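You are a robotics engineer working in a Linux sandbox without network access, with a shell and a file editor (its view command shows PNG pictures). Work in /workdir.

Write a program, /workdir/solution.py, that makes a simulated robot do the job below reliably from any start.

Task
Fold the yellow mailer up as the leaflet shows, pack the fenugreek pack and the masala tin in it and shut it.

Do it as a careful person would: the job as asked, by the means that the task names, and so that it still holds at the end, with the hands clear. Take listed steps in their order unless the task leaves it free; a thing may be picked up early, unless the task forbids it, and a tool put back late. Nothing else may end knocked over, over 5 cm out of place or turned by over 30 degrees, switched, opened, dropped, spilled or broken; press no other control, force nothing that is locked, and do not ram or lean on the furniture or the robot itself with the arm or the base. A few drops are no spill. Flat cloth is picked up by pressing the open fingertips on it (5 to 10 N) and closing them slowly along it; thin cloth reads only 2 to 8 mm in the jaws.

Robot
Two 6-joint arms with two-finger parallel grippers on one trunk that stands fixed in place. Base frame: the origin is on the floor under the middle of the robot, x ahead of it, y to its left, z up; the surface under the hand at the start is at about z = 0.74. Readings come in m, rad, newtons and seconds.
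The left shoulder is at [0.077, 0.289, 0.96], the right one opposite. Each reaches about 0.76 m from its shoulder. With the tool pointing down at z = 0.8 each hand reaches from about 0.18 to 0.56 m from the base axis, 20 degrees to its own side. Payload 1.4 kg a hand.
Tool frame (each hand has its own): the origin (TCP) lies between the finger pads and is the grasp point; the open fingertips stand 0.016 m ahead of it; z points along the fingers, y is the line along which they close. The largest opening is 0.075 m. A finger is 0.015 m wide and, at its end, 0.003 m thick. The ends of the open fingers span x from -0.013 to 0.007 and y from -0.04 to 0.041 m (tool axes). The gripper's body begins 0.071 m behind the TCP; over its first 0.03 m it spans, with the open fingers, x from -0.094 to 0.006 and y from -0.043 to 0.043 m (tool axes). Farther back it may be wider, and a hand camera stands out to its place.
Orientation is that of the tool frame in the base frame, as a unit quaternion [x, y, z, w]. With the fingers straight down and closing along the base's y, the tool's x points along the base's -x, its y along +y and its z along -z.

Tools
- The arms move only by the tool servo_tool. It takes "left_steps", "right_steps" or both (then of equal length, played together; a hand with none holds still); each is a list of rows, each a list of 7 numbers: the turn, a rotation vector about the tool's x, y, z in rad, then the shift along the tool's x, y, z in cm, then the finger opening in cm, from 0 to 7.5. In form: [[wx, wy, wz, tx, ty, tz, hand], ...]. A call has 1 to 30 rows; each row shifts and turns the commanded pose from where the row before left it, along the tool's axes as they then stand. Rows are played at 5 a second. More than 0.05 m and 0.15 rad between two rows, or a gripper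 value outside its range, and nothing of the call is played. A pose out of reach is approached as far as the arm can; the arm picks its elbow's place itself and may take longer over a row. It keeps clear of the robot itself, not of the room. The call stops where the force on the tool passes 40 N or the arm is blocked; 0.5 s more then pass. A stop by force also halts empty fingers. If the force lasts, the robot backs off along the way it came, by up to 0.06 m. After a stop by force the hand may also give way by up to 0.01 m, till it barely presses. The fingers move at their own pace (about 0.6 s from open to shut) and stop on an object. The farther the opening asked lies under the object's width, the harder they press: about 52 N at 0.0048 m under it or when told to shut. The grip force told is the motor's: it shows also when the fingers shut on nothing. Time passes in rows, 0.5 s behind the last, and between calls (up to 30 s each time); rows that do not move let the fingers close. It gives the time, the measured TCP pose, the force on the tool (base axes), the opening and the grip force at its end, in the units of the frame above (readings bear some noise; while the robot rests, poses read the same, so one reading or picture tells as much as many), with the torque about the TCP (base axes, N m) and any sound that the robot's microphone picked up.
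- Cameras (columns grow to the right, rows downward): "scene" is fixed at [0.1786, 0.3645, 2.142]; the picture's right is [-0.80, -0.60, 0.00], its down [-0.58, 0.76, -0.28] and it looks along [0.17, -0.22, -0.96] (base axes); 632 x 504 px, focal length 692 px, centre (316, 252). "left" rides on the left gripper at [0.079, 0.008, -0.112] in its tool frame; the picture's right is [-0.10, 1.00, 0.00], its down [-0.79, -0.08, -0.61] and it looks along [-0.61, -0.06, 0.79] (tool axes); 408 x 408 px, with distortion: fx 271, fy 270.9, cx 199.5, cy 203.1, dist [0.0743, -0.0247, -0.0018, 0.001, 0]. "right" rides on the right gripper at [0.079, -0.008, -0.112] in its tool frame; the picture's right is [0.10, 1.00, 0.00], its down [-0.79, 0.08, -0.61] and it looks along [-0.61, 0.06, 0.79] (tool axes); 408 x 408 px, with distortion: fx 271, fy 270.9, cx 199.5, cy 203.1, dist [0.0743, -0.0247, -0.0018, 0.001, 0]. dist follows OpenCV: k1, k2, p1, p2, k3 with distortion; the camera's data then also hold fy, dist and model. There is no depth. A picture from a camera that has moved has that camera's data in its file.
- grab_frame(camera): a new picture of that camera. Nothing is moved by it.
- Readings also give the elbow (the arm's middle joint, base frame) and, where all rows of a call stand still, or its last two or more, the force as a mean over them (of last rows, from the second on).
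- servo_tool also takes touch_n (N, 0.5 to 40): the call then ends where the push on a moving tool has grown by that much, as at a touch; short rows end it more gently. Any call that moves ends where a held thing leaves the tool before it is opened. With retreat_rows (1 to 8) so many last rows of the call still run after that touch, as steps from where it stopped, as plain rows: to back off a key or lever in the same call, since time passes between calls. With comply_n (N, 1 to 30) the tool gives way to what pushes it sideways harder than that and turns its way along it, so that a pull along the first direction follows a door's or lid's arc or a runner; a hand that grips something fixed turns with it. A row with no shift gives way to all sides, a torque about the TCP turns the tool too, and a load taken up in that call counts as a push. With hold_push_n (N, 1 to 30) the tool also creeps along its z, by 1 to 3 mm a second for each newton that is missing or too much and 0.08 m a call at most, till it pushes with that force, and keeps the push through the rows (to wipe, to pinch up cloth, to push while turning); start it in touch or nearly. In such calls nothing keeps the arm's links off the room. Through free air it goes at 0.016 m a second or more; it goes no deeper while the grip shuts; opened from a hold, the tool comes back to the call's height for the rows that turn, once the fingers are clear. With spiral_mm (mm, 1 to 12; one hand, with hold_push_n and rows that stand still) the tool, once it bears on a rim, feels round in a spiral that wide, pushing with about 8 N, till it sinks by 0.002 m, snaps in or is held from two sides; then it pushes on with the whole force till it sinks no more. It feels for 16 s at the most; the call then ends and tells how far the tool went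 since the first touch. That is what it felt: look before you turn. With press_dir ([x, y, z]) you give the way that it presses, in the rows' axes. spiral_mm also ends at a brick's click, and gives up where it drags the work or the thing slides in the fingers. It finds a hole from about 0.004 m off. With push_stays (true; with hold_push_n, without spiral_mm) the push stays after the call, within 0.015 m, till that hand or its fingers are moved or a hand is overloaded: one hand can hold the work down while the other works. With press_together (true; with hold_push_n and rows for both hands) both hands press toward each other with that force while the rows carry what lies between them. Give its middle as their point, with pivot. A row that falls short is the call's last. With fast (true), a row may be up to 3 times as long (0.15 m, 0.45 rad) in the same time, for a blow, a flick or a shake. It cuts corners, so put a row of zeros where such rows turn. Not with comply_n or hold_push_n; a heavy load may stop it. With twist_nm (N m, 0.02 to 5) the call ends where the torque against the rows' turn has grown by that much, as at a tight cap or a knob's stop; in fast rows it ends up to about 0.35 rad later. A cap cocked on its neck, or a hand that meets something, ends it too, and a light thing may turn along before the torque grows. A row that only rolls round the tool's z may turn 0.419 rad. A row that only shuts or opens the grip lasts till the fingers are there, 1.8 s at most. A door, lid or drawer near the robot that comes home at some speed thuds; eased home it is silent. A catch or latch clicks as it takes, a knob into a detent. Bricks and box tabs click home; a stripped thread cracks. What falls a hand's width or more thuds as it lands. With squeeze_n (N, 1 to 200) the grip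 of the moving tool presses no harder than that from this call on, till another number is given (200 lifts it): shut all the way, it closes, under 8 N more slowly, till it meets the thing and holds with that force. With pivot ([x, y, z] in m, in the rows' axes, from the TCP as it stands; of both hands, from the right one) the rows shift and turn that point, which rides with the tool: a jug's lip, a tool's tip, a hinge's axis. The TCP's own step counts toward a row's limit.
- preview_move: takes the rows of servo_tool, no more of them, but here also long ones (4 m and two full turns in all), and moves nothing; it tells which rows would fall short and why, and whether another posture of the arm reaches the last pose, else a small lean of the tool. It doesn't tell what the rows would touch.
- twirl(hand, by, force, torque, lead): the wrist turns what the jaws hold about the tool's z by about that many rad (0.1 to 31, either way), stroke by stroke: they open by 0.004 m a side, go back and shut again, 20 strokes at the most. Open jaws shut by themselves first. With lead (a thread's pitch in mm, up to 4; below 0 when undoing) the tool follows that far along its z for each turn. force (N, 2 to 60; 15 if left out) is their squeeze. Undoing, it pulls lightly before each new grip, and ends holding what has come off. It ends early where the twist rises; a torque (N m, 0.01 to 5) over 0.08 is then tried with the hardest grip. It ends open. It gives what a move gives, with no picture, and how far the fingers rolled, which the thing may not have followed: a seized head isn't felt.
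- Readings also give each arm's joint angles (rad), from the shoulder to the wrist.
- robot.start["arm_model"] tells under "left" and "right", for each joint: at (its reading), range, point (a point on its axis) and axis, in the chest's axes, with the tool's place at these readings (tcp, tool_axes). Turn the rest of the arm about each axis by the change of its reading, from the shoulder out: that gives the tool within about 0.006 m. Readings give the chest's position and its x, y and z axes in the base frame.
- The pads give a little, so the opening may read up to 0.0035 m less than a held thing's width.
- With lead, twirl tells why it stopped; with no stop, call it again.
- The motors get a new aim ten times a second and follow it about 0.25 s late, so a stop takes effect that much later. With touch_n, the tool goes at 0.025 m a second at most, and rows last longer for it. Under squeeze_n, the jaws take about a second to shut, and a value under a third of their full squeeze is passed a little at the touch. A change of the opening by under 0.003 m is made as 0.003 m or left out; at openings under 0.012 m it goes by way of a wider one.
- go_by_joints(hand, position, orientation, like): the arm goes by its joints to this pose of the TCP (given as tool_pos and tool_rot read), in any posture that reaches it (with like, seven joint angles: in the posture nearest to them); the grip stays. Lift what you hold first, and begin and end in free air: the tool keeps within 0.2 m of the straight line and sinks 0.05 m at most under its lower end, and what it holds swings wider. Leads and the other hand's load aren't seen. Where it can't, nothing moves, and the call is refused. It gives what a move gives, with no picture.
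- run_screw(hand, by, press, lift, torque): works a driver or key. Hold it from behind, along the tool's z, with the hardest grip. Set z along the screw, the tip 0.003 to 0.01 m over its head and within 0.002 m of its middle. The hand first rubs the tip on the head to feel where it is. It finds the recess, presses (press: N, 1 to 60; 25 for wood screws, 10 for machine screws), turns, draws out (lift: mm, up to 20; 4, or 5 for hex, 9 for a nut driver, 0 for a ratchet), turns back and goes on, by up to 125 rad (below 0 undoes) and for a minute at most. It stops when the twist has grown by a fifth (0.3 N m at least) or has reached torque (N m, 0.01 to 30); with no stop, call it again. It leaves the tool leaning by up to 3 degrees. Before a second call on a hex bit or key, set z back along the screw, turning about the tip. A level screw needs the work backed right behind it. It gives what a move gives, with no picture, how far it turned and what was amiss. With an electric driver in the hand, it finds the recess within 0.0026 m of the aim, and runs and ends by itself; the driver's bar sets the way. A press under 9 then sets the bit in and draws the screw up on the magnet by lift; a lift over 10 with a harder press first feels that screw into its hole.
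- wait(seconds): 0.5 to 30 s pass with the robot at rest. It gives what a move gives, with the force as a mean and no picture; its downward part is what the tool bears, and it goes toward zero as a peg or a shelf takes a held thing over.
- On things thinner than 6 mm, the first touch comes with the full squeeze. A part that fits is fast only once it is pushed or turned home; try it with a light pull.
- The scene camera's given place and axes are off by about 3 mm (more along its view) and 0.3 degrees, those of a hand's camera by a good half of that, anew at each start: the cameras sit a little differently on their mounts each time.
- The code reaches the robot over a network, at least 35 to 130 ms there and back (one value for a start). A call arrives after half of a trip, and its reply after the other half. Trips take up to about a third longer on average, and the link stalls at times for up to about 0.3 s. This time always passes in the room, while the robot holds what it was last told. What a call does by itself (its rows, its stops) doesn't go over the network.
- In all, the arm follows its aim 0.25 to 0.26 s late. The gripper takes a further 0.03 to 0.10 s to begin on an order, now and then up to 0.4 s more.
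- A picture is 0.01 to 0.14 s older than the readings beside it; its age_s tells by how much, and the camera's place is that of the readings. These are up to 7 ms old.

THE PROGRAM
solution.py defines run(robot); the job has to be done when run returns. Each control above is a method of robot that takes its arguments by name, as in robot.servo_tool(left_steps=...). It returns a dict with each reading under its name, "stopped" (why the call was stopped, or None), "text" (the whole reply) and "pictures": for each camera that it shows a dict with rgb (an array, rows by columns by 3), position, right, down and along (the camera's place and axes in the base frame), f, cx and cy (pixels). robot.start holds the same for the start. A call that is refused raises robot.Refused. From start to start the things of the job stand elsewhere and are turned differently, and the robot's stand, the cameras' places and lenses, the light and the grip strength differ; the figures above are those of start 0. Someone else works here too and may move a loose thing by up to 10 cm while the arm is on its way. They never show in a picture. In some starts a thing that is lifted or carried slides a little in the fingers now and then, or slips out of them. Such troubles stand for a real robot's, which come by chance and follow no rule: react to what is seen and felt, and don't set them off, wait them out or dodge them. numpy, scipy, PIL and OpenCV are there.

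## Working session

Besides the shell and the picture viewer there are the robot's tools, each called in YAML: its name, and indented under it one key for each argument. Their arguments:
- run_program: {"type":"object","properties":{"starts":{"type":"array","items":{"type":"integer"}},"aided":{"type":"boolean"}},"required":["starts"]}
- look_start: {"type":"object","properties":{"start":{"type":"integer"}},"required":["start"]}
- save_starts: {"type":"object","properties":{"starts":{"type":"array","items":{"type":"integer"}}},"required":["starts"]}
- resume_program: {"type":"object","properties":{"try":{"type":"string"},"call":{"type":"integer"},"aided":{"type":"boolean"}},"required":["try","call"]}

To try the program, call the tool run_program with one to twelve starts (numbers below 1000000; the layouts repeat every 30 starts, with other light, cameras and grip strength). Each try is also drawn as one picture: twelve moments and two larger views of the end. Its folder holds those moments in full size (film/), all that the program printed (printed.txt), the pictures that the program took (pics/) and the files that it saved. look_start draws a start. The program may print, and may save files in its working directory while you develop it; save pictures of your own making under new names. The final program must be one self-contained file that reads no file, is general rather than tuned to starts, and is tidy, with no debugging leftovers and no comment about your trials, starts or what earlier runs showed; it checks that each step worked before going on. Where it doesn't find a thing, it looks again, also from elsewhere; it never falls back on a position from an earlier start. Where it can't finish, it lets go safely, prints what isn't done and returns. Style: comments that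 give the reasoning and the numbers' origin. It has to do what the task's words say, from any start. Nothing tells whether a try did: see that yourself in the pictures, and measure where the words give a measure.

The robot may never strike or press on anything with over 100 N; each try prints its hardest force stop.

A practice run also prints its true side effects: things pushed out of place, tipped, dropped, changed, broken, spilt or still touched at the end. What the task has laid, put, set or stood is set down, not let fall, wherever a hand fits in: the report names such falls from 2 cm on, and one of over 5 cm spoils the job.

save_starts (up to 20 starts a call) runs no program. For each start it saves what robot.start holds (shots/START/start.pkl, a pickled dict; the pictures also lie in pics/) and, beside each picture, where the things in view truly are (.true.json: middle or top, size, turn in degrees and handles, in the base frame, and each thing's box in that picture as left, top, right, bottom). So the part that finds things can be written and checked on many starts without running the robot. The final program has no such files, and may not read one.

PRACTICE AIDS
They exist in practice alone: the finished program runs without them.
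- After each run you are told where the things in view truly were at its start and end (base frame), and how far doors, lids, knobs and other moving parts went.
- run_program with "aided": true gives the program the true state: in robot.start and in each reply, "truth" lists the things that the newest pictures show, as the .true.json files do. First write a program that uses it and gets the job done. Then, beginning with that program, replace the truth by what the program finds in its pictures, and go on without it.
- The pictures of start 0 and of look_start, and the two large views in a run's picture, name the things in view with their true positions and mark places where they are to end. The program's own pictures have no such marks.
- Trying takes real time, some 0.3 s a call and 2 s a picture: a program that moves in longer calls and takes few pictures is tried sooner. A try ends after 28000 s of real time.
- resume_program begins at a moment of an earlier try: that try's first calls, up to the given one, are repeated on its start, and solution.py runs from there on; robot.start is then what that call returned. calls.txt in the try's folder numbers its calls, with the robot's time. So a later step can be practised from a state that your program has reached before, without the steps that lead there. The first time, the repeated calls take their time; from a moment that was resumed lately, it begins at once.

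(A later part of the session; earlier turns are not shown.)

View /workdir/v/a.png

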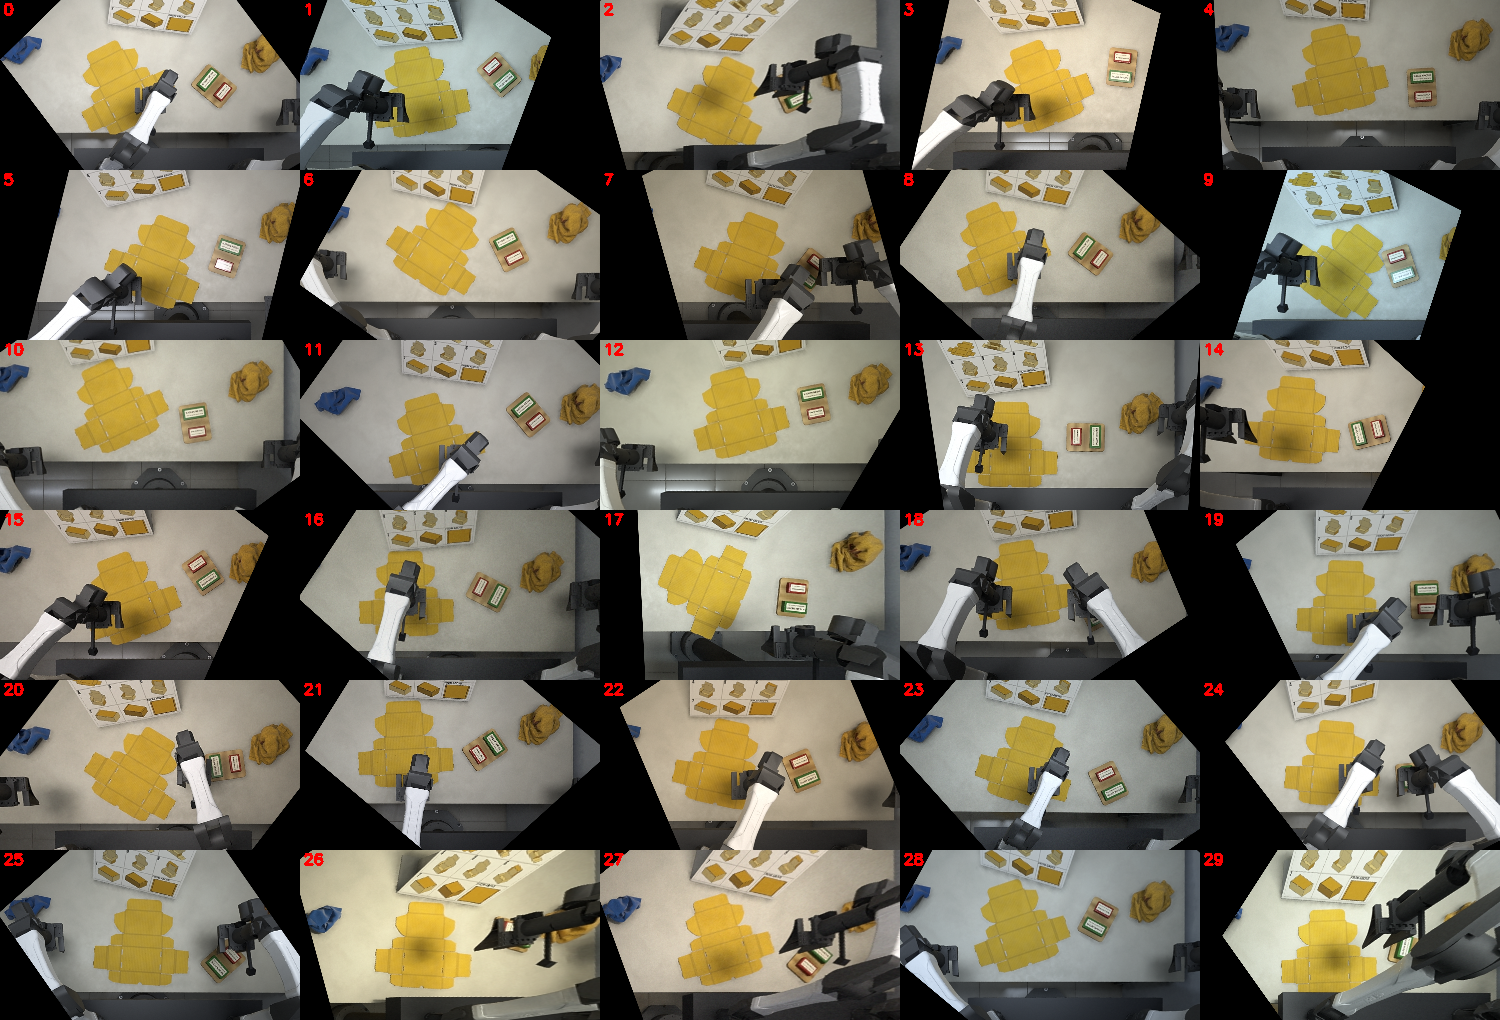

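```bash
cd /workdir; wc -l src/*.py dev/*.py; cat src/a_geometry.py
```

```text
   279 src/a_geometry.py
   280 src/b_ways.py
   201 src/c_motion.py
   195 src/e_job.py
    39 dev/base0.py
    96 dev/card.py
    82 dev/d_aid.py
    16 dev/dry.py
    26 dev/e1.py
     9 dev/e2.py
    20 dev/e3.py
    39 dev/feas.py
    30 dev/fitc.py
    24 dev/fitc2.py
    13 dev/fitc3.py
    14 dev/fitk.py
   140 dev/geo.py
    36 dev/kin0.py
    14 dev/lay.py
    19 dev/ov.py
    28 dev/prim.py
    67 dev/rig1.py
    93 dev/rig2.py
   110 dev/rig3.py
   159 dev/rig4.py
   170 dev/rig5.py
    23 dev/show.py
     6 dev/t.py
    11 dev/top.py
    59 dev/vis0.py
     8 dev/x.py
     5 dev/z_run.py
  2311 total
import cv2
import numpy as np
from scipy.sparse.csgraph import dijkstra
from scipy.spatial import cKDTree
from scipy.spatial.transform import Rotation

LEFT, RIGHT = 'left', 'right'
SIDES = (LEFT, RIGHT)
X, Y, Z = np.eye(3)
TABLE = 740.0
HALF = 1.5


# ---------------------------------------------------------------- frames
def unit(v):
    v = np.asarray(v, float)
    return v / np.maximum(np.linalg.norm(v, axis=-1, keepdims=True), 1e-12)


def cos(degrees):
    return np.cos(np.radians(degrees))


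def sin(degrees):
    return np.sin(np.radians(degrees))


def frame(axes=np.eye(3), origin=(0, 0, 0)):
    axes, origin = np.asarray(axes, float), np.asarray(origin, float)
    pose = np.zeros(np.broadcast_shapes(axes.shape[:-2], origin.shape[:-1]) + (4, 4))
    pose[..., :3, :3], pose[..., :3, 3], pose[..., 3, 3] = axes, origin, 1
    return pose


def shift(by):
    return frame(origin=by)


def spin(axis, radians):
    """Rotation matrices about one unit axis."""
    k = np.cross(np.eye(3), axis)
    a = np.asarray(radians, float)[..., None, None]
    return np.eye(3) + np.sin(a) * k + (1 - np.cos(a)) * (k @ k)


def turn(axis, degrees, about=(0, 0, 0)):
    return shift(about) @ frame(spin(axis, np.radians(degrees))) @ shift(-np.asarray(about, float))


def from_rotvec(v):
    return spin(unit(v), np.linalg.norm(v))


def to_rotvec(axes):
    return Rotation.from_matrix(axes).as_rotvec()


def moved(pose, points):
    points = np.asarray(points, float)
    if points.ndim == 1:
        return pose[..., :3, :3] @ points + pose[..., :3, 3]
    return points @ np.swapaxes(pose[..., :3, :3], -1, -2) + pose[..., None, :3, 3]


def inverse(pose):
    back = np.swapaxes(pose[..., :3, :3], -1, -2)
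    return frame(back, -(back @ pose[..., :3, 3:])[..., 0])


def lying(x, y, yaw):
    """Frame of something that lies on the table, at the middle of the card's thickness."""
    x, y, yaw = np.broadcast_arrays(x, y, yaw)
    return frame(spin(Z, np.radians(yaw)), np.stack([x, y, np.full(x.shape, TABLE + HALF)], -1))


def place_of(pose):
    return np.array([pose[0, 3], pose[1, 3], np.degrees(np.arctan2(pose[1, 0], pose[0, 0]))])


# ---------------------------------------------------------------- the arms
ROOT = {LEFT: np.array([60., 300, 960]), RIGHT: np.array([60., -300, 960])}
LINKS = np.array([(20, 0, 0), (0, 0, 264), (-60, 0, 245), (0, 0, 74.)])
WRIST = np.array([-44, 0, -166.3])
MOTOR = np.array([-66., 0, 0])
LOW = np.array([-2.58, -1.536, 0.35, -1.536, -1.536, -2.06])
HIGH = np.array([2.58, 2.06, 3.054, 1.536, 1.536, 2.06])
STIFFNESS = np.array([80, 80, 80, 10, 10, 10.])


def joints_of(side, reading):
    q, sign = reading[side + '_joint angles'], 1 if side == RIGHT else -1
    return np.array([sign * q[0], q[1], q[3], q[4], sign * (q[5] - np.pi / 2), sign * q[6]])


def forward(side, q):
    """Tool pose and the five points shoulder, elbow, forearm's end, wrist, wrist motor."""
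    heading = spin(Z, q[..., 0])
    points = [ROOT[side] + heading @ LINKS[0]]
    for i in (1, 2, 3):
        axes = heading @ spin(Y, q[..., 1:i + 1].sum(-1))
        points.append(points[-1] + axes @ LINKS[i])
    points.append(points[-1] + axes @ MOTOR)
    axes = axes @ spin(X, q[..., 4]) @ spin(Z, q[..., 5])
    return frame(axes, points[3] - axes @ WRIST), np.stack(points, -2)


def backward(side, pose):
    """Joint angles for tool poses, and how far (rad) they stay inside the joints' ranges."""
    x, y, z = np.moveaxis(moved(pose, WRIST) - ROOT[side], -1, 0)
    heading = np.arctan2(y, x)
    m = spin(Z, -heading) @ pose[..., :3, :3]
    dip = np.arctan2(m[..., 0, 2], m[..., 2, 2]) % (2 * np.pi)
    out, up = np.hypot(x, y) - LINKS[0, 0] - LINKS[3, 2] * np.sin(dip), z - LINKS[3, 2] * np.cos(dip)
    upper, fore = np.linalg.norm(LINKS[1:3], axis=1)
    bend = np.arccos(np.clip((out ** 2 + up ** 2 - upper ** 2 - fore ** 2) / (2 * upper * fore), -1, 1))
    shoulder = np.arctan2(out, up) - np.arctan2(fore * np.sin(bend), upper + fore * np.cos(bend))
    elbow = bend - np.arctan2(LINKS[2, 0], LINKS[2, 2])
    q = np.stack([heading, shoulder, elbow, dip - shoulder - elbow, -np.arcsin(np.clip(m[..., 1, 2], -1, 1)),
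                  np.arctan2(m[..., 1, 0], m[..., 1, 1])], -1)
    return q, np.minimum(q - LOW, HIGH - q).min(-1)


def levers(side, q, point):
    """Motion (m per rad) of a point of the tool for each joint."""
    pose, at = forward(side, q)
    heading = spin(Z, q[0])
    axes = [Z] + [heading[:, 1]] * 3 + [(heading @ spin(Y, q[1:4].sum()))[:, 0], pose[:3, 2]]
    return np.cross(axes, moved(pose, point) - np.vstack([ROOT[side], at[:4], at[3]])) / 1000


def softness(side, q):
    """How far (degrees per N) the hand tips over when its fingertips press down."""
    pose, at = forward(side, q)
    arms = (moved(pose, TIP)[..., None, :] - at) @ spin(Z, q[..., 0])
    ahead = (arms[..., :3, 0] / STIFFNESS[1:4]).sum(-1)
    aside = arms[..., 3, 1] * np.cos(q[..., 1:4].sum(-1)) / STIFFNESS[4]
    return np.degrees(np.hypot(ahead, aside) / 1000)


# ---------------------------------------------------------------- the hand's shape
TIP = np.array([2., 0, 16])
FINGER = np.array([(-60, -80, 24), (-43, -46, 17), (-19, -30, 7.5), (4, -13, 3.5), (16, -2, 3.)])
FINGER_BACK = 7.0
LINK = 42
BLOCKS = np.array([[(-94, -45, -101), (8, 45, -60)], [(68, -24, -136), (100, 24, -104)],
                   [(-14, -8, -130), (70, 8, -115)], [(-76, -32, -198), (-12, 32, -100)]], float)
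BONES = np.array([np.interp(np.r_[0:1:6j, 1.2:2:6j, 2.33:4:6j], range(5), one) for one in np.eye(5)]).T


def lattice(low, high, step):
    axes = [np.linspace(a, b, int(np.ceil((b - a) / step)) + 1) for a, b in zip(low, high)]
    return np.stack(np.meshgrid(*axes), -1).reshape(-1, len(axes))


CORNERS = np.vstack([lattice(a, b, 999) for a, b in BLOCKS])
BULK = np.vstack([lattice(a, b, 34) for a, b in BLOCKS])


def finger_points(opening):
    return np.array([(x, s * (opening / 2 + y), z) for s in (1, -1) for z, edge, thick in FINGER
                     for x in (edge, FINGER_BACK) for y in (0, thick)])


def finger_gap(points, opening):
    """Distance of points (tool axes) from the fingers, never overrated."""
    x, y, z = np.moveaxis(points, -1, 0)
    out = abs(y) - opening / 2
    edge, thick = np.interp(z, FINGER[:, 0], FINGER[:, 1]), np.interp(z, FINGER[:, 0], FINGER[:, 2])
    return np.maximum.reduce([z - FINGER[-1, 0], FINGER[0, 0] - z, x - FINGER_BACK, 0.75 * (edge - x),
                              -out, out - thick])


def body_gap(points):
    x, y, z = np.moveaxis(points, -1, 0)
    return np.minimum.reduce([np.maximum(np.maximum(abs(x - c[0]) - h[0], abs(y - c[1]) - h[1]), abs(z - c[2]) - h[2])
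                              for c, h in zip(BLOCKS.mean(1), (BLOCKS[:, 1] - BLOCKS[:, 0]) / 2)])


def bones(points):
    """Points along upper arm (6), forearm (6), wrist (3) and wrist motor (3)."""
    return BONES @ points


def trunk_gap(pose):
    """Room between the hand and the zone in front of the trunk where the robot refuses to go."""
    at = moved(pose, CORNERS)
    return (at[..., 0] - np.interp(at[..., 2], (890, 1030), (160, 105))).min(-1)


# ---------------------------------------------------------------- the blank
def mirrored(half):
    return half + [(-u, v) for u, v in half[::-1]]


def blank():
    """name: (parent, point on the crease, direction away from the crease, outline)."""
    panels = {'floor': (None, None, None, mirrored([(103.2, -61.5), (103.2, 61.5)])),
              'front wall': ('floor', (0, -61.5), (0, -1), mirrored([(100, -61.5), (100, -124.5)])),
              'back wall': ('floor', (0, 61.5), (0, 1), mirrored([(100, 61.5), (100, 125)])),
              'lid': ('back wall', (0, 125), (0, 1), mirrored([(92, 125), (92, 243)])),
              'flap': ('lid', (0, 243), (0, 1), mirrored([(87, 243), (87, 280), (81, 294), (67, 300)]))}
    ear = [(100, 66), (153, 66), (157, 70), (157, 106), (133, 119), (100, 122)]
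    for side, s in ((LEFT, -1), (RIGHT, 1)):
        for name, parent, outline in (
                ('front ear', 'front wall', [(u, -v) for u, v in ear]),
                ('back ear', 'back wall', ear),
                ('outer wall', 'floor', [(103.2, -61.5), (166.3, -61.5), (166.3, 61.5), (103.2, 61.5)]),
                ('wall top', side + ' outer wall', [(166.3, -58.5), (173, -58.5), (173, 58.5), (166.3, 58.5)]),
                ('inner wall', side + ' wall top', [(173, -58.5), (235, -56), (235, 56), (173, 58.5)]),
                ('wing', 'lid', [(92, 125), (110, 135), (130, 156), (146, 180), (146, 217), (92, 236)])):
            panels[side + ' ' + name] = (parent, (s * outline[0][0], 0), (s, 0), [(s * u, v) for u, v in outline])
    return panels


def anticlockwise(outline):
    p = np.array(outline, float)
    q = np.roll(p, -1, 0)
    return p if (p[:, 0] * q[:, 1] - p[:, 1] * q[:, 0]).sum() > 0 else p[::-1]


PANELS = blank()
NAMES = list(PANELS)
INDEX = {name: i for i, name in enumerate(NAMES)}
OUTLINE = {name: anticlockwise(panel[3]) for name, panel in PANELS.items()}
OUTWARD = {name: unit(np.roll(p, -1, 0) - p)[:, ::-1] * (1, -1) for name, p in OUTLINE.items()}


def flat(p):
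    p = np.asarray(p, float)
    return np.concatenate([p, np.zeros(p.shape[:-1] + (1,))], -1)


def crease(name):
    """A point on a panel's crease, the direction away from it and the axis it folds up about."""
    point, out = flat(PANELS[name][1]), flat(PANELS[name][2])
    return point, out, np.cross(out, Z)


def outside(name, p):
    """How far points of the flat blank lie outside a panel (below 0: inside)."""
    return (p[..., :2] @ OUTWARD[name].T - (OUTWARD[name] * OUTLINE[name]).sum(1)).max(-1)


def folded(angles):
    """Every panel's frame in the floor's."""
    poses = [np.eye(4)]
    for name in NAMES[1:]:
        point, _, axis = crease(name)
        poses.append(poses[INDEX[PANELS[name][0]]] @ turn(axis, angles.get(name, 0), point))
    return np.array(poses)


def rim(outline, step):
    """Points along an outline and its outward normals there."""
    points, normals = [], []
    for a, b in zip(outline, np.roll(outline, -1, 0)):
        count = int(np.ceil(np.linalg.norm(b - a) / step))
        points += [a + (b - a) * (i + 0.5) / count for i in range(count)]
        normals += [unit(b - a)[::-1] * (1, -1)] * count
    return flat(points), flat(normals)


def dots(name):
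    inner = lattice(OUTLINE[name].min(0), OUTLINE[name].max(0), 15)
    return np.vstack([flat(OUTLINE[name]), rim(OUTLINE[name], 8)[0], flat(inner[outside(name, inner) < -5])])


DOTS = np.vstack([dots(name) for name in NAMES])
DOT_PANEL = np.concatenate([np.full(len(dots(name)), i) for i, name in enumerate(NAMES)])


def carried(poses, panels, points):
    return (poses[panels, :3, :3] @ points[..., None])[..., 0] + poses[panels, :3, 3]


def cloud(angles):
    return carried(folded(angles), DOT_PANEL, DOTS)
```

```bash
cd /workdir; cat src/b_ways.py
```

```text
# ---------------------------------------------------------------- ways of using a hand on the box
class Trouble(Exception):
    """A step went wrong in a way that looking again and retrying may mend."""


class Ways:
    """Alternatives for one hand.  Each is a few key poses in the floor's frame, one for each stage; a stage is
    (angles of the creases, jaw opening, panels that the fingers may touch)."""

    def __init__(self, options, stages, press=0):
        self.stages, self.press = stages, press
        poses = np.array([o[0] for o in options]).reshape(max(len(options), 1), -1, 4, 4)
        room = np.min(moved(poses, CORNERS)[..., 2], axis=(1, 2), initial=99) - 6
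        clouds = [cloud(stage[0]) for stage in stages]
        for i, (points, (_, opening, touching)) in enumerate(zip(clouds, stages) if options else ()):
            live = np.flatnonzero(room > 1)
            raised = points[:, 2] > 2
            free = ~np.isin(DOT_PANEL[raised], [INDEX[name] for name in touching])
            for part in np.array_split(live, len(live) // 100 + 1):
                local = moved(inverse(poses[part, i % poses.shape[1]]), points[raised]).astype(np.float32)
                gap = np.minimum(body_gap(local).min(-1, initial=99) - 3,
                                 finger_gap(local[:, free], opening).min(-1, initial=99))
                room[part] = np.minimum(room[part], gap - HALF)
        keep = np.flatnonzero(room[:len(options)] > 1)
        if not len(keep):
            raise Trouble('the card leaves no room for the hand')
        self.poses, self.room = poses[keep], room[keep]
        self.merit = np.minimum(self.room, 12) / 12 - np.array([options[i][1] for i in keep])
        self.details = [options[i][2] for i in keep]
        self.trees = [cKDTree(points) for points in (clouds if poses.shape[1] > 1 else [np.vstack(clouds)])]

    def reach(self, side, box, spare, some=slice(None)):
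        """Scores and joint angles of the ways with the box there, and which of them this arm can follow."""
        poses = box @ self.poses[some]
        q, margin = backward(side, poses)
        margin = np.minimum(margin, 0.08 + trunk_gap(poses) / 120).min(-1, initial=9)
        score = self.merit[some] + np.minimum(margin, 0.35) / 0.35
        if self.press:
            score -= np.maximum(softness(side, q[:, 0]) * self.press - 8, 0) / 10
        return score, q, np.flatnonzero((margin > spare) & (abs(np.diff(q, axis=1)).max((1, 2), initial=0) < 1.7))

    def hope(self, side, box):
        """A quick guess at the best score, from a sample of the ways."""
        score, _, good = self.reach(side, box, 0.13, np.argsort(-self.merit)[::len(self.merit) // 100 + 1])
        return score[good].max(initial=-9)

    def ranked(self, side, box, spare):
        """(score, index, joints) of the ways that this arm can follow with its links clear of the card, best first."""
        score, q, good = self.reach(side, box, spare)
        good = good[np.argsort(-score[good])[:100]]
        links = moved(inverse(box), bones(forward(side, q[good])[1])[..., 8:, :])
        gap = np.min([tree.query(links[:, i], distance_upper_bound=LINK + 20)[0].min(-1)
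                      for i, tree in enumerate(self.trees)], 0) - LINK
        score[good] -= np.maximum(20 - gap, 0) / 40
        return [(score[i], i, q[i]) for i in sorted(good[gap > 0], key=lambda i: -score[i])]


def pointing(along, across, tip):
    """Tool pose with the fingers along one direction, closing along another, the fingertip at a point."""
    return frame(np.array([np.cross(across, along), across, along]).T, tip) @ shift(-TIP)


def upright(heading, aside, ahead, tip=(0, 0, 0)):
    """Fingers down with the camera toward heading, then the wrist leaned toward +v (ahead) and +u (aside)."""
    lean = spin(Y, np.radians(aside)) @ spin(X, np.radians(-ahead))
    return pointing(lean @ -Z, lean @ (sin(heading), -cos(heading), 0), tip)


LEANS = [(a, b) for a in (-45, -30, -15, 0, 15, 30, 45) for b in (-40, -25, -10, 5, 20) if np.hypot(a, b) < 53]


def blend(a, b, part):
    return {name: a.get(name, 0) * (1 - part) + b.get(name, 0) * part for name in {*a, *b}}


def between(path, part):
    """The creases' angles some part of the way along a list of states."""
    i = min(int(part * (len(path) - 1)), len(path) - 2)
    return blend(path[i], path[i + 1], part * (len(path) - 1) - i)


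class Bite:
    """Open jaws across a crease that lies flat: the inner fingertip pins the card at the crease, the outer one
    bears on the free edge, and tilting the hand about the inner one levers the panel up."""

    def __init__(self, name, along, camera, lean, width, risen):
        point, self.out, axis = crease(name)
        self.point, self.camera, self.lean = point + abs(axis) * along, axis * camera, lean
        self.edge = width * cos(risen)
        self.inset = np.clip(68 - self.edge, -3, 6 + risen / 3)
        self.opening = min(75, self.edge + self.inset + 7)
        self.inward = -np.sign(self.pose(0, 0)[:3, 1] @ self.out)

    def pose(self, tilt, height, opening=None, inset=None):
        up = Z * cos(tilt) - self.out * sin(tilt)
        along = -up * cos(self.lean) - self.camera * sin(self.lean)
        across = np.cross(along, self.camera * cos(self.lean) - up * sin(self.lean))
        inner = self.point - self.out * (self.inset if inset is None else inset) + Z * height
        return pointing(along, across, inner + across * np.sign(across @ self.out) * (opening or self.opening) / 2)


def bite_ways(name, angles, places, width, touching):
    risen, options = angles.get(name, 0), []
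    for along in places:
        for camera in (1, -1):
            for lean in (-22, -11, 0, 12, 24, 34):
                bite = Bite(name, along, camera, lean, width, risen)
                shut = bite.edge + bite.inset
                poses = [bite.pose(-2, 1), bite.pose(20, 2, shut), bite.pose(42, 2, shut)]
                options.append((poses, abs(lean - 12) / 60, bite))
    return Ways(options, [(angles, bite.opening, touching)] + [({**angles, name: risen + more}, shut, touching)
                                                     for more in (20, 42)], 16)


def grasps(name, depth):
    """Tool poses on the flat blank that pinch a panel about depth deep, across any stretch of its free edge."""
    for angle in range(0, 360, 15):
        along = np.array([cos(angle), sin(angle), 0])
        for point, normal in zip(*rim(OUTLINE[name], 16)):
            tip = point + along * depth
            before = point - np.outer((3, 12, 25), along)
            if normal @ along < -0.7 and outside(name, tip) < -12 and \
                    all((outside(other, before) > 1).all() for other in NAMES):
                for across in (Z, -Z):
                    yield pointing(along, across, tip), 0.5 * (1 + normal @ along)


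def pinch_ways(name, path, entry=None, also=(), extra=None):
    """Pinch a panel and carry it through a list of states.  With entry, the open jaws come in as they would for that
    state, and shutting them bends the panel there from the first state."""
    i = INDEX[name]
    start = entry or path[0]
    parts = np.linspace(0, 1, 5)
    states = [between([start] + path[1:], part) for part in parts]
    frames = np.array([folded(state)[i] for state in states])
    first = folded(path[0])[i]
    options = []
    for grasp, cost in grasps(name, 22):
        near = frames[0] @ grasp
        near[:3, 3] += moved(first @ grasp, TIP - 10 * Z) - moved(near, TIP - 10 * Z)
        poses = [near @ shift(-40 * Z), near, *(frames @ grasp)]
        options.append((poses, cost + (extra(grasp) if extra else 0), grasp))
    return Ways(options, [(path[0], 44, also)] * 2 + [(state, 3, (name, *also)) for state in states])


def hold_ways(path, spots):
    """One shut hand presses the blank on the table, at one of these (u, v, cost)."""
    poses = [(upright(heading, *lean), np.hypot(*lean) / 150) for heading in range(0, 360, 30) for lean in LEANS]
    options = [([shift((u, v, HALF)) @ pose], cost + more, None)
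               for u, v, cost in spots for pose, more in poses]
    return Ways(options, [(between(path, part), 0, ()) for part in np.linspace(1, 0, 11)], 16)


FINGER_EDGES = np.array([(x, y, z) for z in np.arange(16, -40, -2.)
                         for x in (np.interp(z, FINGER[:, 0], FINGER[:, 1]), FINGER_BACK)
                         for y in (0, np.interp(z, FINGER[:, 0], FINGER[:, 2]))])
SHUT_EDGES = np.vstack([FINGER_EDGES, FINGER_EDGES * (1, -1, 1)])


def behind(name, panel, spot, hand, edges=SHUT_EDGES):
    """The hand, turned as given, with its fingertip at a spot of a panel and then drawn back till it only just
    touches the panel's underside."""
    pose = shift(moved(panel, flat(spot))) @ hand
    local = moved(inverse(panel) @ pose, edges)
    depth = np.where(outside(name, local) < 0, local[..., 2], 0).max(-1) + HALF
    return shift(-depth[..., None] * panel[:3, 2]) @ pose


def pushing(name, path, spot, hand, sway, part):
    """Pose some part of the way through a push; the hand sways by (aside, ahead) degrees over the whole of it."""
    first, later = np.array(spot[0]), np.array(spot[-1])
    hand = turn(Y, sway[0] * part) @ turn(X, -sway[1] * part) @ hand
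    return behind(name, folded(between(path, part))[INDEX[name]], first + (later - first) * min(4 * part, 1), hand)


def push_ways(name, path, spots, touching=(), sways=((0, 0),)):
    """Shut fingers push a panel through a list of states.  spots: (u, v) where they bear at first, and later."""
    parts = np.linspace(0, 1, 7)
    states = [between(path, part) for part in parts]
    panels = np.array([folded(state)[INDEX[name]] for state in states])
    hands = np.array([upright(heading, *lean) for heading in range(0, 360, 30) for lean in LEANS])
    options = []
    for spot in spots:
        for sway in sways:
            poses = np.stack([pushing(name, path, spot, hands, sway, part) for part in parts], 1)
            # Fingers that have to move along their own length towards the wrist would only slide off the edge.
            slip = -(poses[..., :3, 2] * panels[:, :3, 2]).sum(-1).min(1)
            # Where the shaft bears on the panel's edge instead of the tip on its face, the push has other levers.
            aloof = -moved(inverse(panels) @ poses, TIP)[:, :3, 2].min(1)
            cost = (1 + poses[..., 2, 2].mean(1)) / 2 + np.maximum(slip - 0.3, 0) + np.maximum(aloof - 8, 0) / 12
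            clear = shift(-10 * panels[0, :3, 2]) @ poses[:, :1]
            poses = np.concatenate([clear @ shift(-45 * Z), clear, poses], 1)
            good = (slip < 0.9) & (moved(poses, TIP)[..., 2].min(1) > 2)
            options += [(poses[i], cost[i] + np.hypot(*sway) / 300, (spot, hands[i], sway)) for i in np.flatnonzero(good)]
    return Ways(options, [(path[0], 0, ()), (path[0], 0, (name,))] + [(state, 0, (name, *touching)) for state in states])


class Roll:
    """The inner fingertip takes a side wall from the table up, over the top and down inside the box.  On the way
    the jaws open, so that the outer fingertip backs the outer wall, and at the end they squeeze the double wall."""
    # outer wall; both creases of the wall top together; the inner and the outer fingertip's distance along their
    # panels; how far the jaws have opened towards the outer wall
    KEYS = np.array([(0, 0, 50, 50, 0), (30, 55, 40, 36, 0.6), (60, 60, 38, 40, 1), (88, 64, 38, 48, 1),
                     (88, 92, 40, 44, 1), (88, 122, 42, 36, 1), (88, 152, 42, 27, 1), (90, 180, 42, 21, 1)], float)

    def __init__(self, side, angles, along, heading, ahead):
        self.side, self.angles, self.along, self.heading, self.ahead = side, angles, along, heading, ahead
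        self.sign = 1 if side == RIGHT else -1
        outer, top = angles.get(side + ' outer wall', 0), sum(angles.get(side + part, 0) for part in (' wall top', ' inner wall'))
        self.keys = self.KEYS[np.searchsorted(self.KEYS[1:3, 0], outer + 12):].copy()
        # The inner wall has to stay bent beyond its rest, or the fingertip has no hold on it.
        self.keys[:, 1] = np.maximum(self.keys[:, 1], top + 20)
        self.keys[0, :2] = outer, top

    def at(self, step):
        """Pose, opening and state at a key, or between two."""
        outer, top, reach, low, share = (np.interp(step, range(len(self.keys)), column) for column in self.keys.T)
        # The narrow wall top follows late: the inner wall's crease has been broken before and is the softer one.
        late = np.interp(top, (0, 62, 140, 180), (0, 11, 14, 90))
        wall, name = self.side + ' outer wall', self.side + ' inner wall'
        state = {**self.angles, wall: outer, self.side + ' wall top': late, name: top - late}
        panels, spot = folded(state), (self.sign * (173 + reach), self.along)
        span = moved(panels[INDEX[wall]], (self.sign * (103.2 + low), self.along, -HALF)) \
            - moved(panels[INDEX[name]], (*spot, -HALF))
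        lean = min(48, np.degrees(np.arctan2(-span[2], self.sign * span[0]))) if share else 48
        hand = upright(self.heading, self.sign * lean, self.ahead)
        opening = share * min(72, np.linalg.norm(span))
        inner = np.array([1, -np.sign(hand[0, 1] * self.sign), 1])
        gap = Y * inner * opening / 2
        return behind(name, panels[INDEX[name]], spot, hand @ shift(-gap), FINGER_EDGES * inner + gap), opening, state


def roll_ways(side, angles):
    options, touching = [], [side + part for part in (' inner wall', ' wall top', ' outer wall', ' front ear', ' back ear')]
    for along in (-24, -12, 0, 12, 24):
        for heading in (90, -90):
            for ahead in (-35, -25, -15, -5, 5):
                roll = Roll(side, angles, along, heading, ahead)
                keys = [roll.at(i) for i in range(len(roll.keys))]
                options.append(([keys[0][0] @ shift(-40 * Z)] + [key[0] for key in keys], abs(along) / 60 + abs(ahead) / 100, roll))
    return Ways(options, [(angles, keys[0][1], touching)] + [(state, opening, touching) for _, opening, state in keys])


def arms_gap(side, q, other_q):
    """Room between two arms, for all their postures.  The robot refuses to bring its links' axes within 125 mm."""
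    pose, points = forward(side, q)
    other_pose, other_points = forward(other(side), other_q)
    girth = np.repeat((56, 38), (15, 3))
    links = (np.linalg.norm(bones(points)[..., None, :] - bones(other_points), axis=-1) - girth[:, None] - girth).min((-1, -2))
    local = moved(inverse(pose), moved(other_pose, np.vstack([BULK, finger_points(0), finger_points(60)])))
    hands = np.minimum(body_gap(local), finger_gap(local, 0)).min(-1) - 10
    return np.minimum(links, hands)


def other(side):
    return LEFT if side == RIGHT else RIGHT


def choose(box, work, hold=None, spare=0.08, allowed=None):
    """Best (score, side, way of working, way of holding) with the box there, or None."""
    best = None
    for side in SIDES:
        workers = work.ranked(side, box, spare)
        holders = hold.ranked(other(side), box, spare) if hold and workers else []
        for score, i, q in workers[:8]:
            if allowed and not allowed(side, q):
                continue
            j = None
            if hold:
                if not holders:
                    break
                held = np.array([h[2][0] for h in holders[:100]])
                gaps = np.min([arms_gap(other(side), held, at) for at in q], 0)
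                total = np.array([h[0] for h in holders[:100]]) + np.minimum(gaps, 40) / 40 - 99 * (gaps < 13)
                score, j = score + total.max() - 3, holders[total.argmax()][1]
            if score > -50 and (best is None or score > best[0]):
                best = (score, side, i, j)
    return best
```

```bash
cd /workdir; cat src/c_motion.py
```

```text
# ---------------------------------------------------------------- moving the arms
FRICTION = np.array([7, 21, 16, 12, 15, 14]) / 1000
SWEEP = np.array([350, 350, 300, 200, 170, 90])
NO_FORCE = np.zeros(3)


def joint_distance(a, b):
    return np.linalg.norm((a - b) * SWEEP, axis=-1)


class Hand:
    """One arm.  goal: the joint angles it should rest at; aim: those it is told, which lie beyond the goal by the
    joints' friction and by the give that makes the wanted force."""

    def __init__(self, side, reading):
        self.side, self.opening = side, reading[side + '_gripper_width'] * 1000
        self.twist, self.offset = np.eye(3), np.zeros(3)
        self.seat = None
        self.read(reading)
        self.restart()

    def read(self, reading):
        self.q = joints_of(self.side, reading)
        self.width = reading[self.side + '_gripper_width'] * 1000
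        self.force = np.array(reading[self.side + '_ft_force'])
        self.read_pose = frame(Rotation.from_quat(reading[self.side + '_tool_rot']).as_matrix(),
                               np.array(reading[self.side + '_tool_pos']) * 1000)

    def restart(self):
        self.aim, self.goal, self.give = self.q, self.q, np.zeros(6)

    def true(self, pose):
        return frame(self.twist @ pose[..., :3, :3], pose[..., :3, 3] + self.offset)

    def pose(self):
        return self.true(self.read_pose)

    def joints_for(self, pose):
        return backward(self.side, frame(self.twist.T @ pose[:3, :3], pose[:3, 3] - self.offset))

    def track(self, stops, point, step, swing):
        """(joints, opening, give) row by row; the tool's point goes straight from stop to stop."""
        pose, opening, give, out = self.true(forward(self.side, self.goal)[0]), self.opening, self.give, []
        for target, wanted, force in stops:
            wanted = opening if wanted is None else wanted
            a, b = moved(pose, point), moved(target, point)
            rotvec = to_rotvec(pose[:3, :3].T @ target[:3, :3])
            low = moved(target, finger_points(wanted))[:, 2].min() < TABLE + 15
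            count = int(np.ceil(max(np.linalg.norm(b - a) / step, np.linalg.norm(rotvec) / swing,
                                    low * (a - b)[2] / 8, 1)))
            for part in np.arange(1, count + 1) / count:
                q, margin = self.joints_for(frame(pose[:3, :3] @ from_rotvec(rotvec * part), a + (b - a) * part)
                                            @ shift(-np.asarray(point)))
                if margin < -0.02:
                    raise Trouble(f'the {self.side} arm does not reach there')
                share = min(1, 14 / (softness(self.side, q) * np.linalg.norm(force) + 1e-6))
                out.append((q, opening + (wanted - opening) * part,
                            give * (1 - part) + levers(self.side, q, point) @ force * share / STIFFNESS * part))
            pose, opening, give = target, wanted, out[-1][2]
        return out

    def rows(self, track):
        """A joint that moves is led by its friction; the lead builds up within the first few mrad."""
        rows = []
        for q, opening, give in track:
            lead = self.aim - self.goal - self.give
            lead = np.clip(lead + 8 * (q + give - self.goal - self.give),
                           np.minimum(lead, -FRICTION), np.maximum(lead, FRICTION))
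            self.goal, self.give, self.opening = q, give, opening
            rows += self.rows_to(q + give + lead)
        return rows

    def rows_to(self, aim):
        aim = np.clip(aim, LOW + 0.004, HIGH - 0.004)
        start, end = forward(self.side, self.aim)[0], forward(self.side, aim)[0]
        rotvec, way = to_rotvec(start[:3, :3].T @ end[:3, :3]), end[:3, 3] - start[:3, 3]
        count = int(np.ceil(max(np.linalg.norm(way) / 49, np.linalg.norm(rotvec) / 0.148, 1)))
        self.aim = aim
        return [[*map(float, rotvec / count), *map(float, way @ start[:3, :3] @ from_rotvec(rotvec * i / count) / count / 10),
                 float(np.clip(self.opening / 10, 0, 7.5))] for i in range(count)]


class Rig:
    """Both arms, and what is known of the things around them."""

    def __init__(self, robot):
        self.robot = robot
        self.hands = {side: Hand(side, robot.start) for side in SIDES}
        self.box, self.angles = np.eye(4), {}
        self.clutter = np.zeros((0, 3))
        self.random = np.random.default_rng(0)

    def heard(self, reply):
        for hand in self.hands.values():
            hand.read(reply)

    def play(self, hand, rows, hold=2, **options):
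        rows = rows + [[0.] * 6 + [float(np.clip(hand.opening / 10, 0, 7.5))]] * hold
        for i in range(0, len(rows), 30):
            reply = self.robot.servo_tool(**{hand.side + '_steps': rows[i:i + 30]}, **options)
            self.heard(reply)
            if reply['stopped'] or 'out of reach' in reply['text']:
                hand.restart()
                raise Trouble(f'the {hand.side} arm was stopped: {reply["stopped"]}')

    def move(self, hand, stops, point=TIP, step=30, swing=0.09, hold=2, **options):
        """stops: poses in the floor's frame, or (pose, opening), or (pose, opening, force in the floor's axes)."""
        stops = [(*stop, NO_FORCE)[:3] if isinstance(stop, tuple) else (stop, None, NO_FORCE) for stop in stops]
        stops = [(self.box @ pose, opening, self.box[:3, :3] @ force) for pose, opening, force in stops]
        self.play(hand, hand.rows(hand.track(stops, point, step, swing)), hold, **options)

    def wait(self, seconds):
        for part in np.diff(np.linspace(0, seconds, int(np.ceil(seconds / 30)) + 1)):
            self.heard(self.robot.wait(seconds=float(part)))

    def at(self, hand):
        return inverse(self.box) @ hand.pose()

    def settle(self, hand, within=1.5, point=TIP):
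        """Take up what the joints lack of their goal; one that has to turn back first crosses its friction."""
        way = np.sign(hand.aim - hand.goal - hand.give)
        for _ in range(4):
            lack = hand.goal - hand.q
            if np.linalg.norm(lack @ levers(hand.side, hand.q, point)) * 1000 < within:
                return
            lack *= abs(lack) > 0.0012
            back = (lack != 0) & (np.sign(lack) != way)
            way = np.where(lack != 0, np.sign(lack), way)
            self.play(hand, hand.rows_to(hand.aim + lack + back * way * FRICTION * 1.1), 1)

    def room(self, hand, q, things, opening):
        """Clearance (mm) of an arm in these postures from things, table, trunk and the other arm."""
        pose, points = forward(hand.side, q)
        pose = hand.true(pose)
        local = moved(inverse(pose), things).astype(np.float32)
        lowest = moved(pose, np.vstack([CORNERS, finger_points(opening)]))[..., 2].min(-1)
        links = cKDTree(things).query(bones(points)[..., 6:, :])[0].min(-1)
        return np.minimum.reduce([np.minimum(body_gap(local), finger_gap(local, opening)).min(-1), lowest - TABLE,
                                  links - LINK, trunk_gap(pose) + 15, np.minimum(q - LOW, HIGH - q).min(-1) * 300,
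                                  arms_gap(hand.side, q, self.hands[other(hand.side)].q)])

    def route(self, hand, end, opening):
        """Straight legs in joint space to a posture.  They may lead through postures that back off from either end
        and through others drawn at random.  The room asked for grows from what there is at the ends to 20 mm."""
        things = np.vstack([moved(self.box, cloud(self.angles)), self.clutter])
        things = np.vstack([things[things[:, 2] > TABLE + 4], (0, 0, 0)])
        ends = np.array([hand.goal, end])
        least = np.array([self.room(hand, ends[i], things, w) for i, w in enumerate((hand.opening, opening))])

        def roomy(q):
            far = joint_distance(q[:, None], ends)
            asked = np.minimum(20, (np.minimum(least * 0.7, least - 2) + 0.1 * far).min(-1))
            widths = np.interp(far[:, 0] / (far.sum(1) + 1e-6), (0.3, 0.7), (hand.opening, opening))
            return np.array([self.room(hand, one, things, w) for one, w in zip(q, widths)]) >= asked

        def free(a, b):
            q = np.linspace(a, b, int(joint_distance(a, b) / 20) + 3)[1:-1]
            return all(roomy(q[i::4]).all() for i in (2, 0, 1, 3) if len(q) > i)

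        poses, nodes, known = forward(hand.side, ends)[0], ends, {}
        vias = backward(hand.side, np.concatenate([backed for far in (40, 80, 130) for backed in
                                                   (shift(far * Z) @ poses, poses @ shift(-far * Z))]))[0]
        for spread in (50, 90, 130, 130):
            nodes = np.vstack([nodes, vias[roomy(vias)]])
            cost = joint_distance(nodes[:, None], nodes) + 60
            for _ in range(200):
                for (i, j), good in known.items():
                    cost[i, j] = cost[j, i] = cost[i, j] * good
                before = dijkstra(cost, indices=1, return_predecessors=True)[1]
                if before[0] < 0:
                    break
                way = [0]
                while way[-1] != 1:
                    way.append(before[way[-1]])
                for leg in zip(way, way[1:]):
                    if leg not in known:
                        known[leg] = free(*nodes[list(leg)])
                    if not known[leg]:
                        break
                else:
                    return nodes[way[1:]]
            a, b = nodes[self.random.integers(len(nodes), size=(2, 30))]
            vias = a + (b - a) * self.random.random((30, 1)) + self.random.normal(0, spread, (30, 6)) / SWEEP
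        raise Trouble(f'no free way for the {hand.side} arm')

    def travel(self, hand, pose, opening, pace=1.0, squeeze=200):
        """Through free air to a pose in the base frame; the jaws change midway."""
        end, margin = hand.joints_for(pose)
        if margin < 0:
            raise Trouble(f'the {hand.side} arm does not reach there')
        track, start = [], hand.goal
        for via in self.route(hand, end, opening):
            poses = forward(hand.side, np.linspace(start, via, 9))[0]
            count = max(np.linalg.norm(np.diff(poses[:, :3, 3], axis=0), axis=1).sum() / 42,
                        np.linalg.norm(np.diff(poses[:, :3, :3], axis=0), axis=(1, 2)).sum() / 0.18) / pace
            track += [*np.linspace(start, via, int(count) + 2)[1:], via]
            start = via
        widths = np.interp(np.linspace(0, 1, len(track)), (0.3, 0.7), (hand.opening, opening))
        self.play(hand, hand.rows([(q, w, np.zeros(6)) for q, w in zip(track, widths)]), 1, squeeze_n=squeeze)
```

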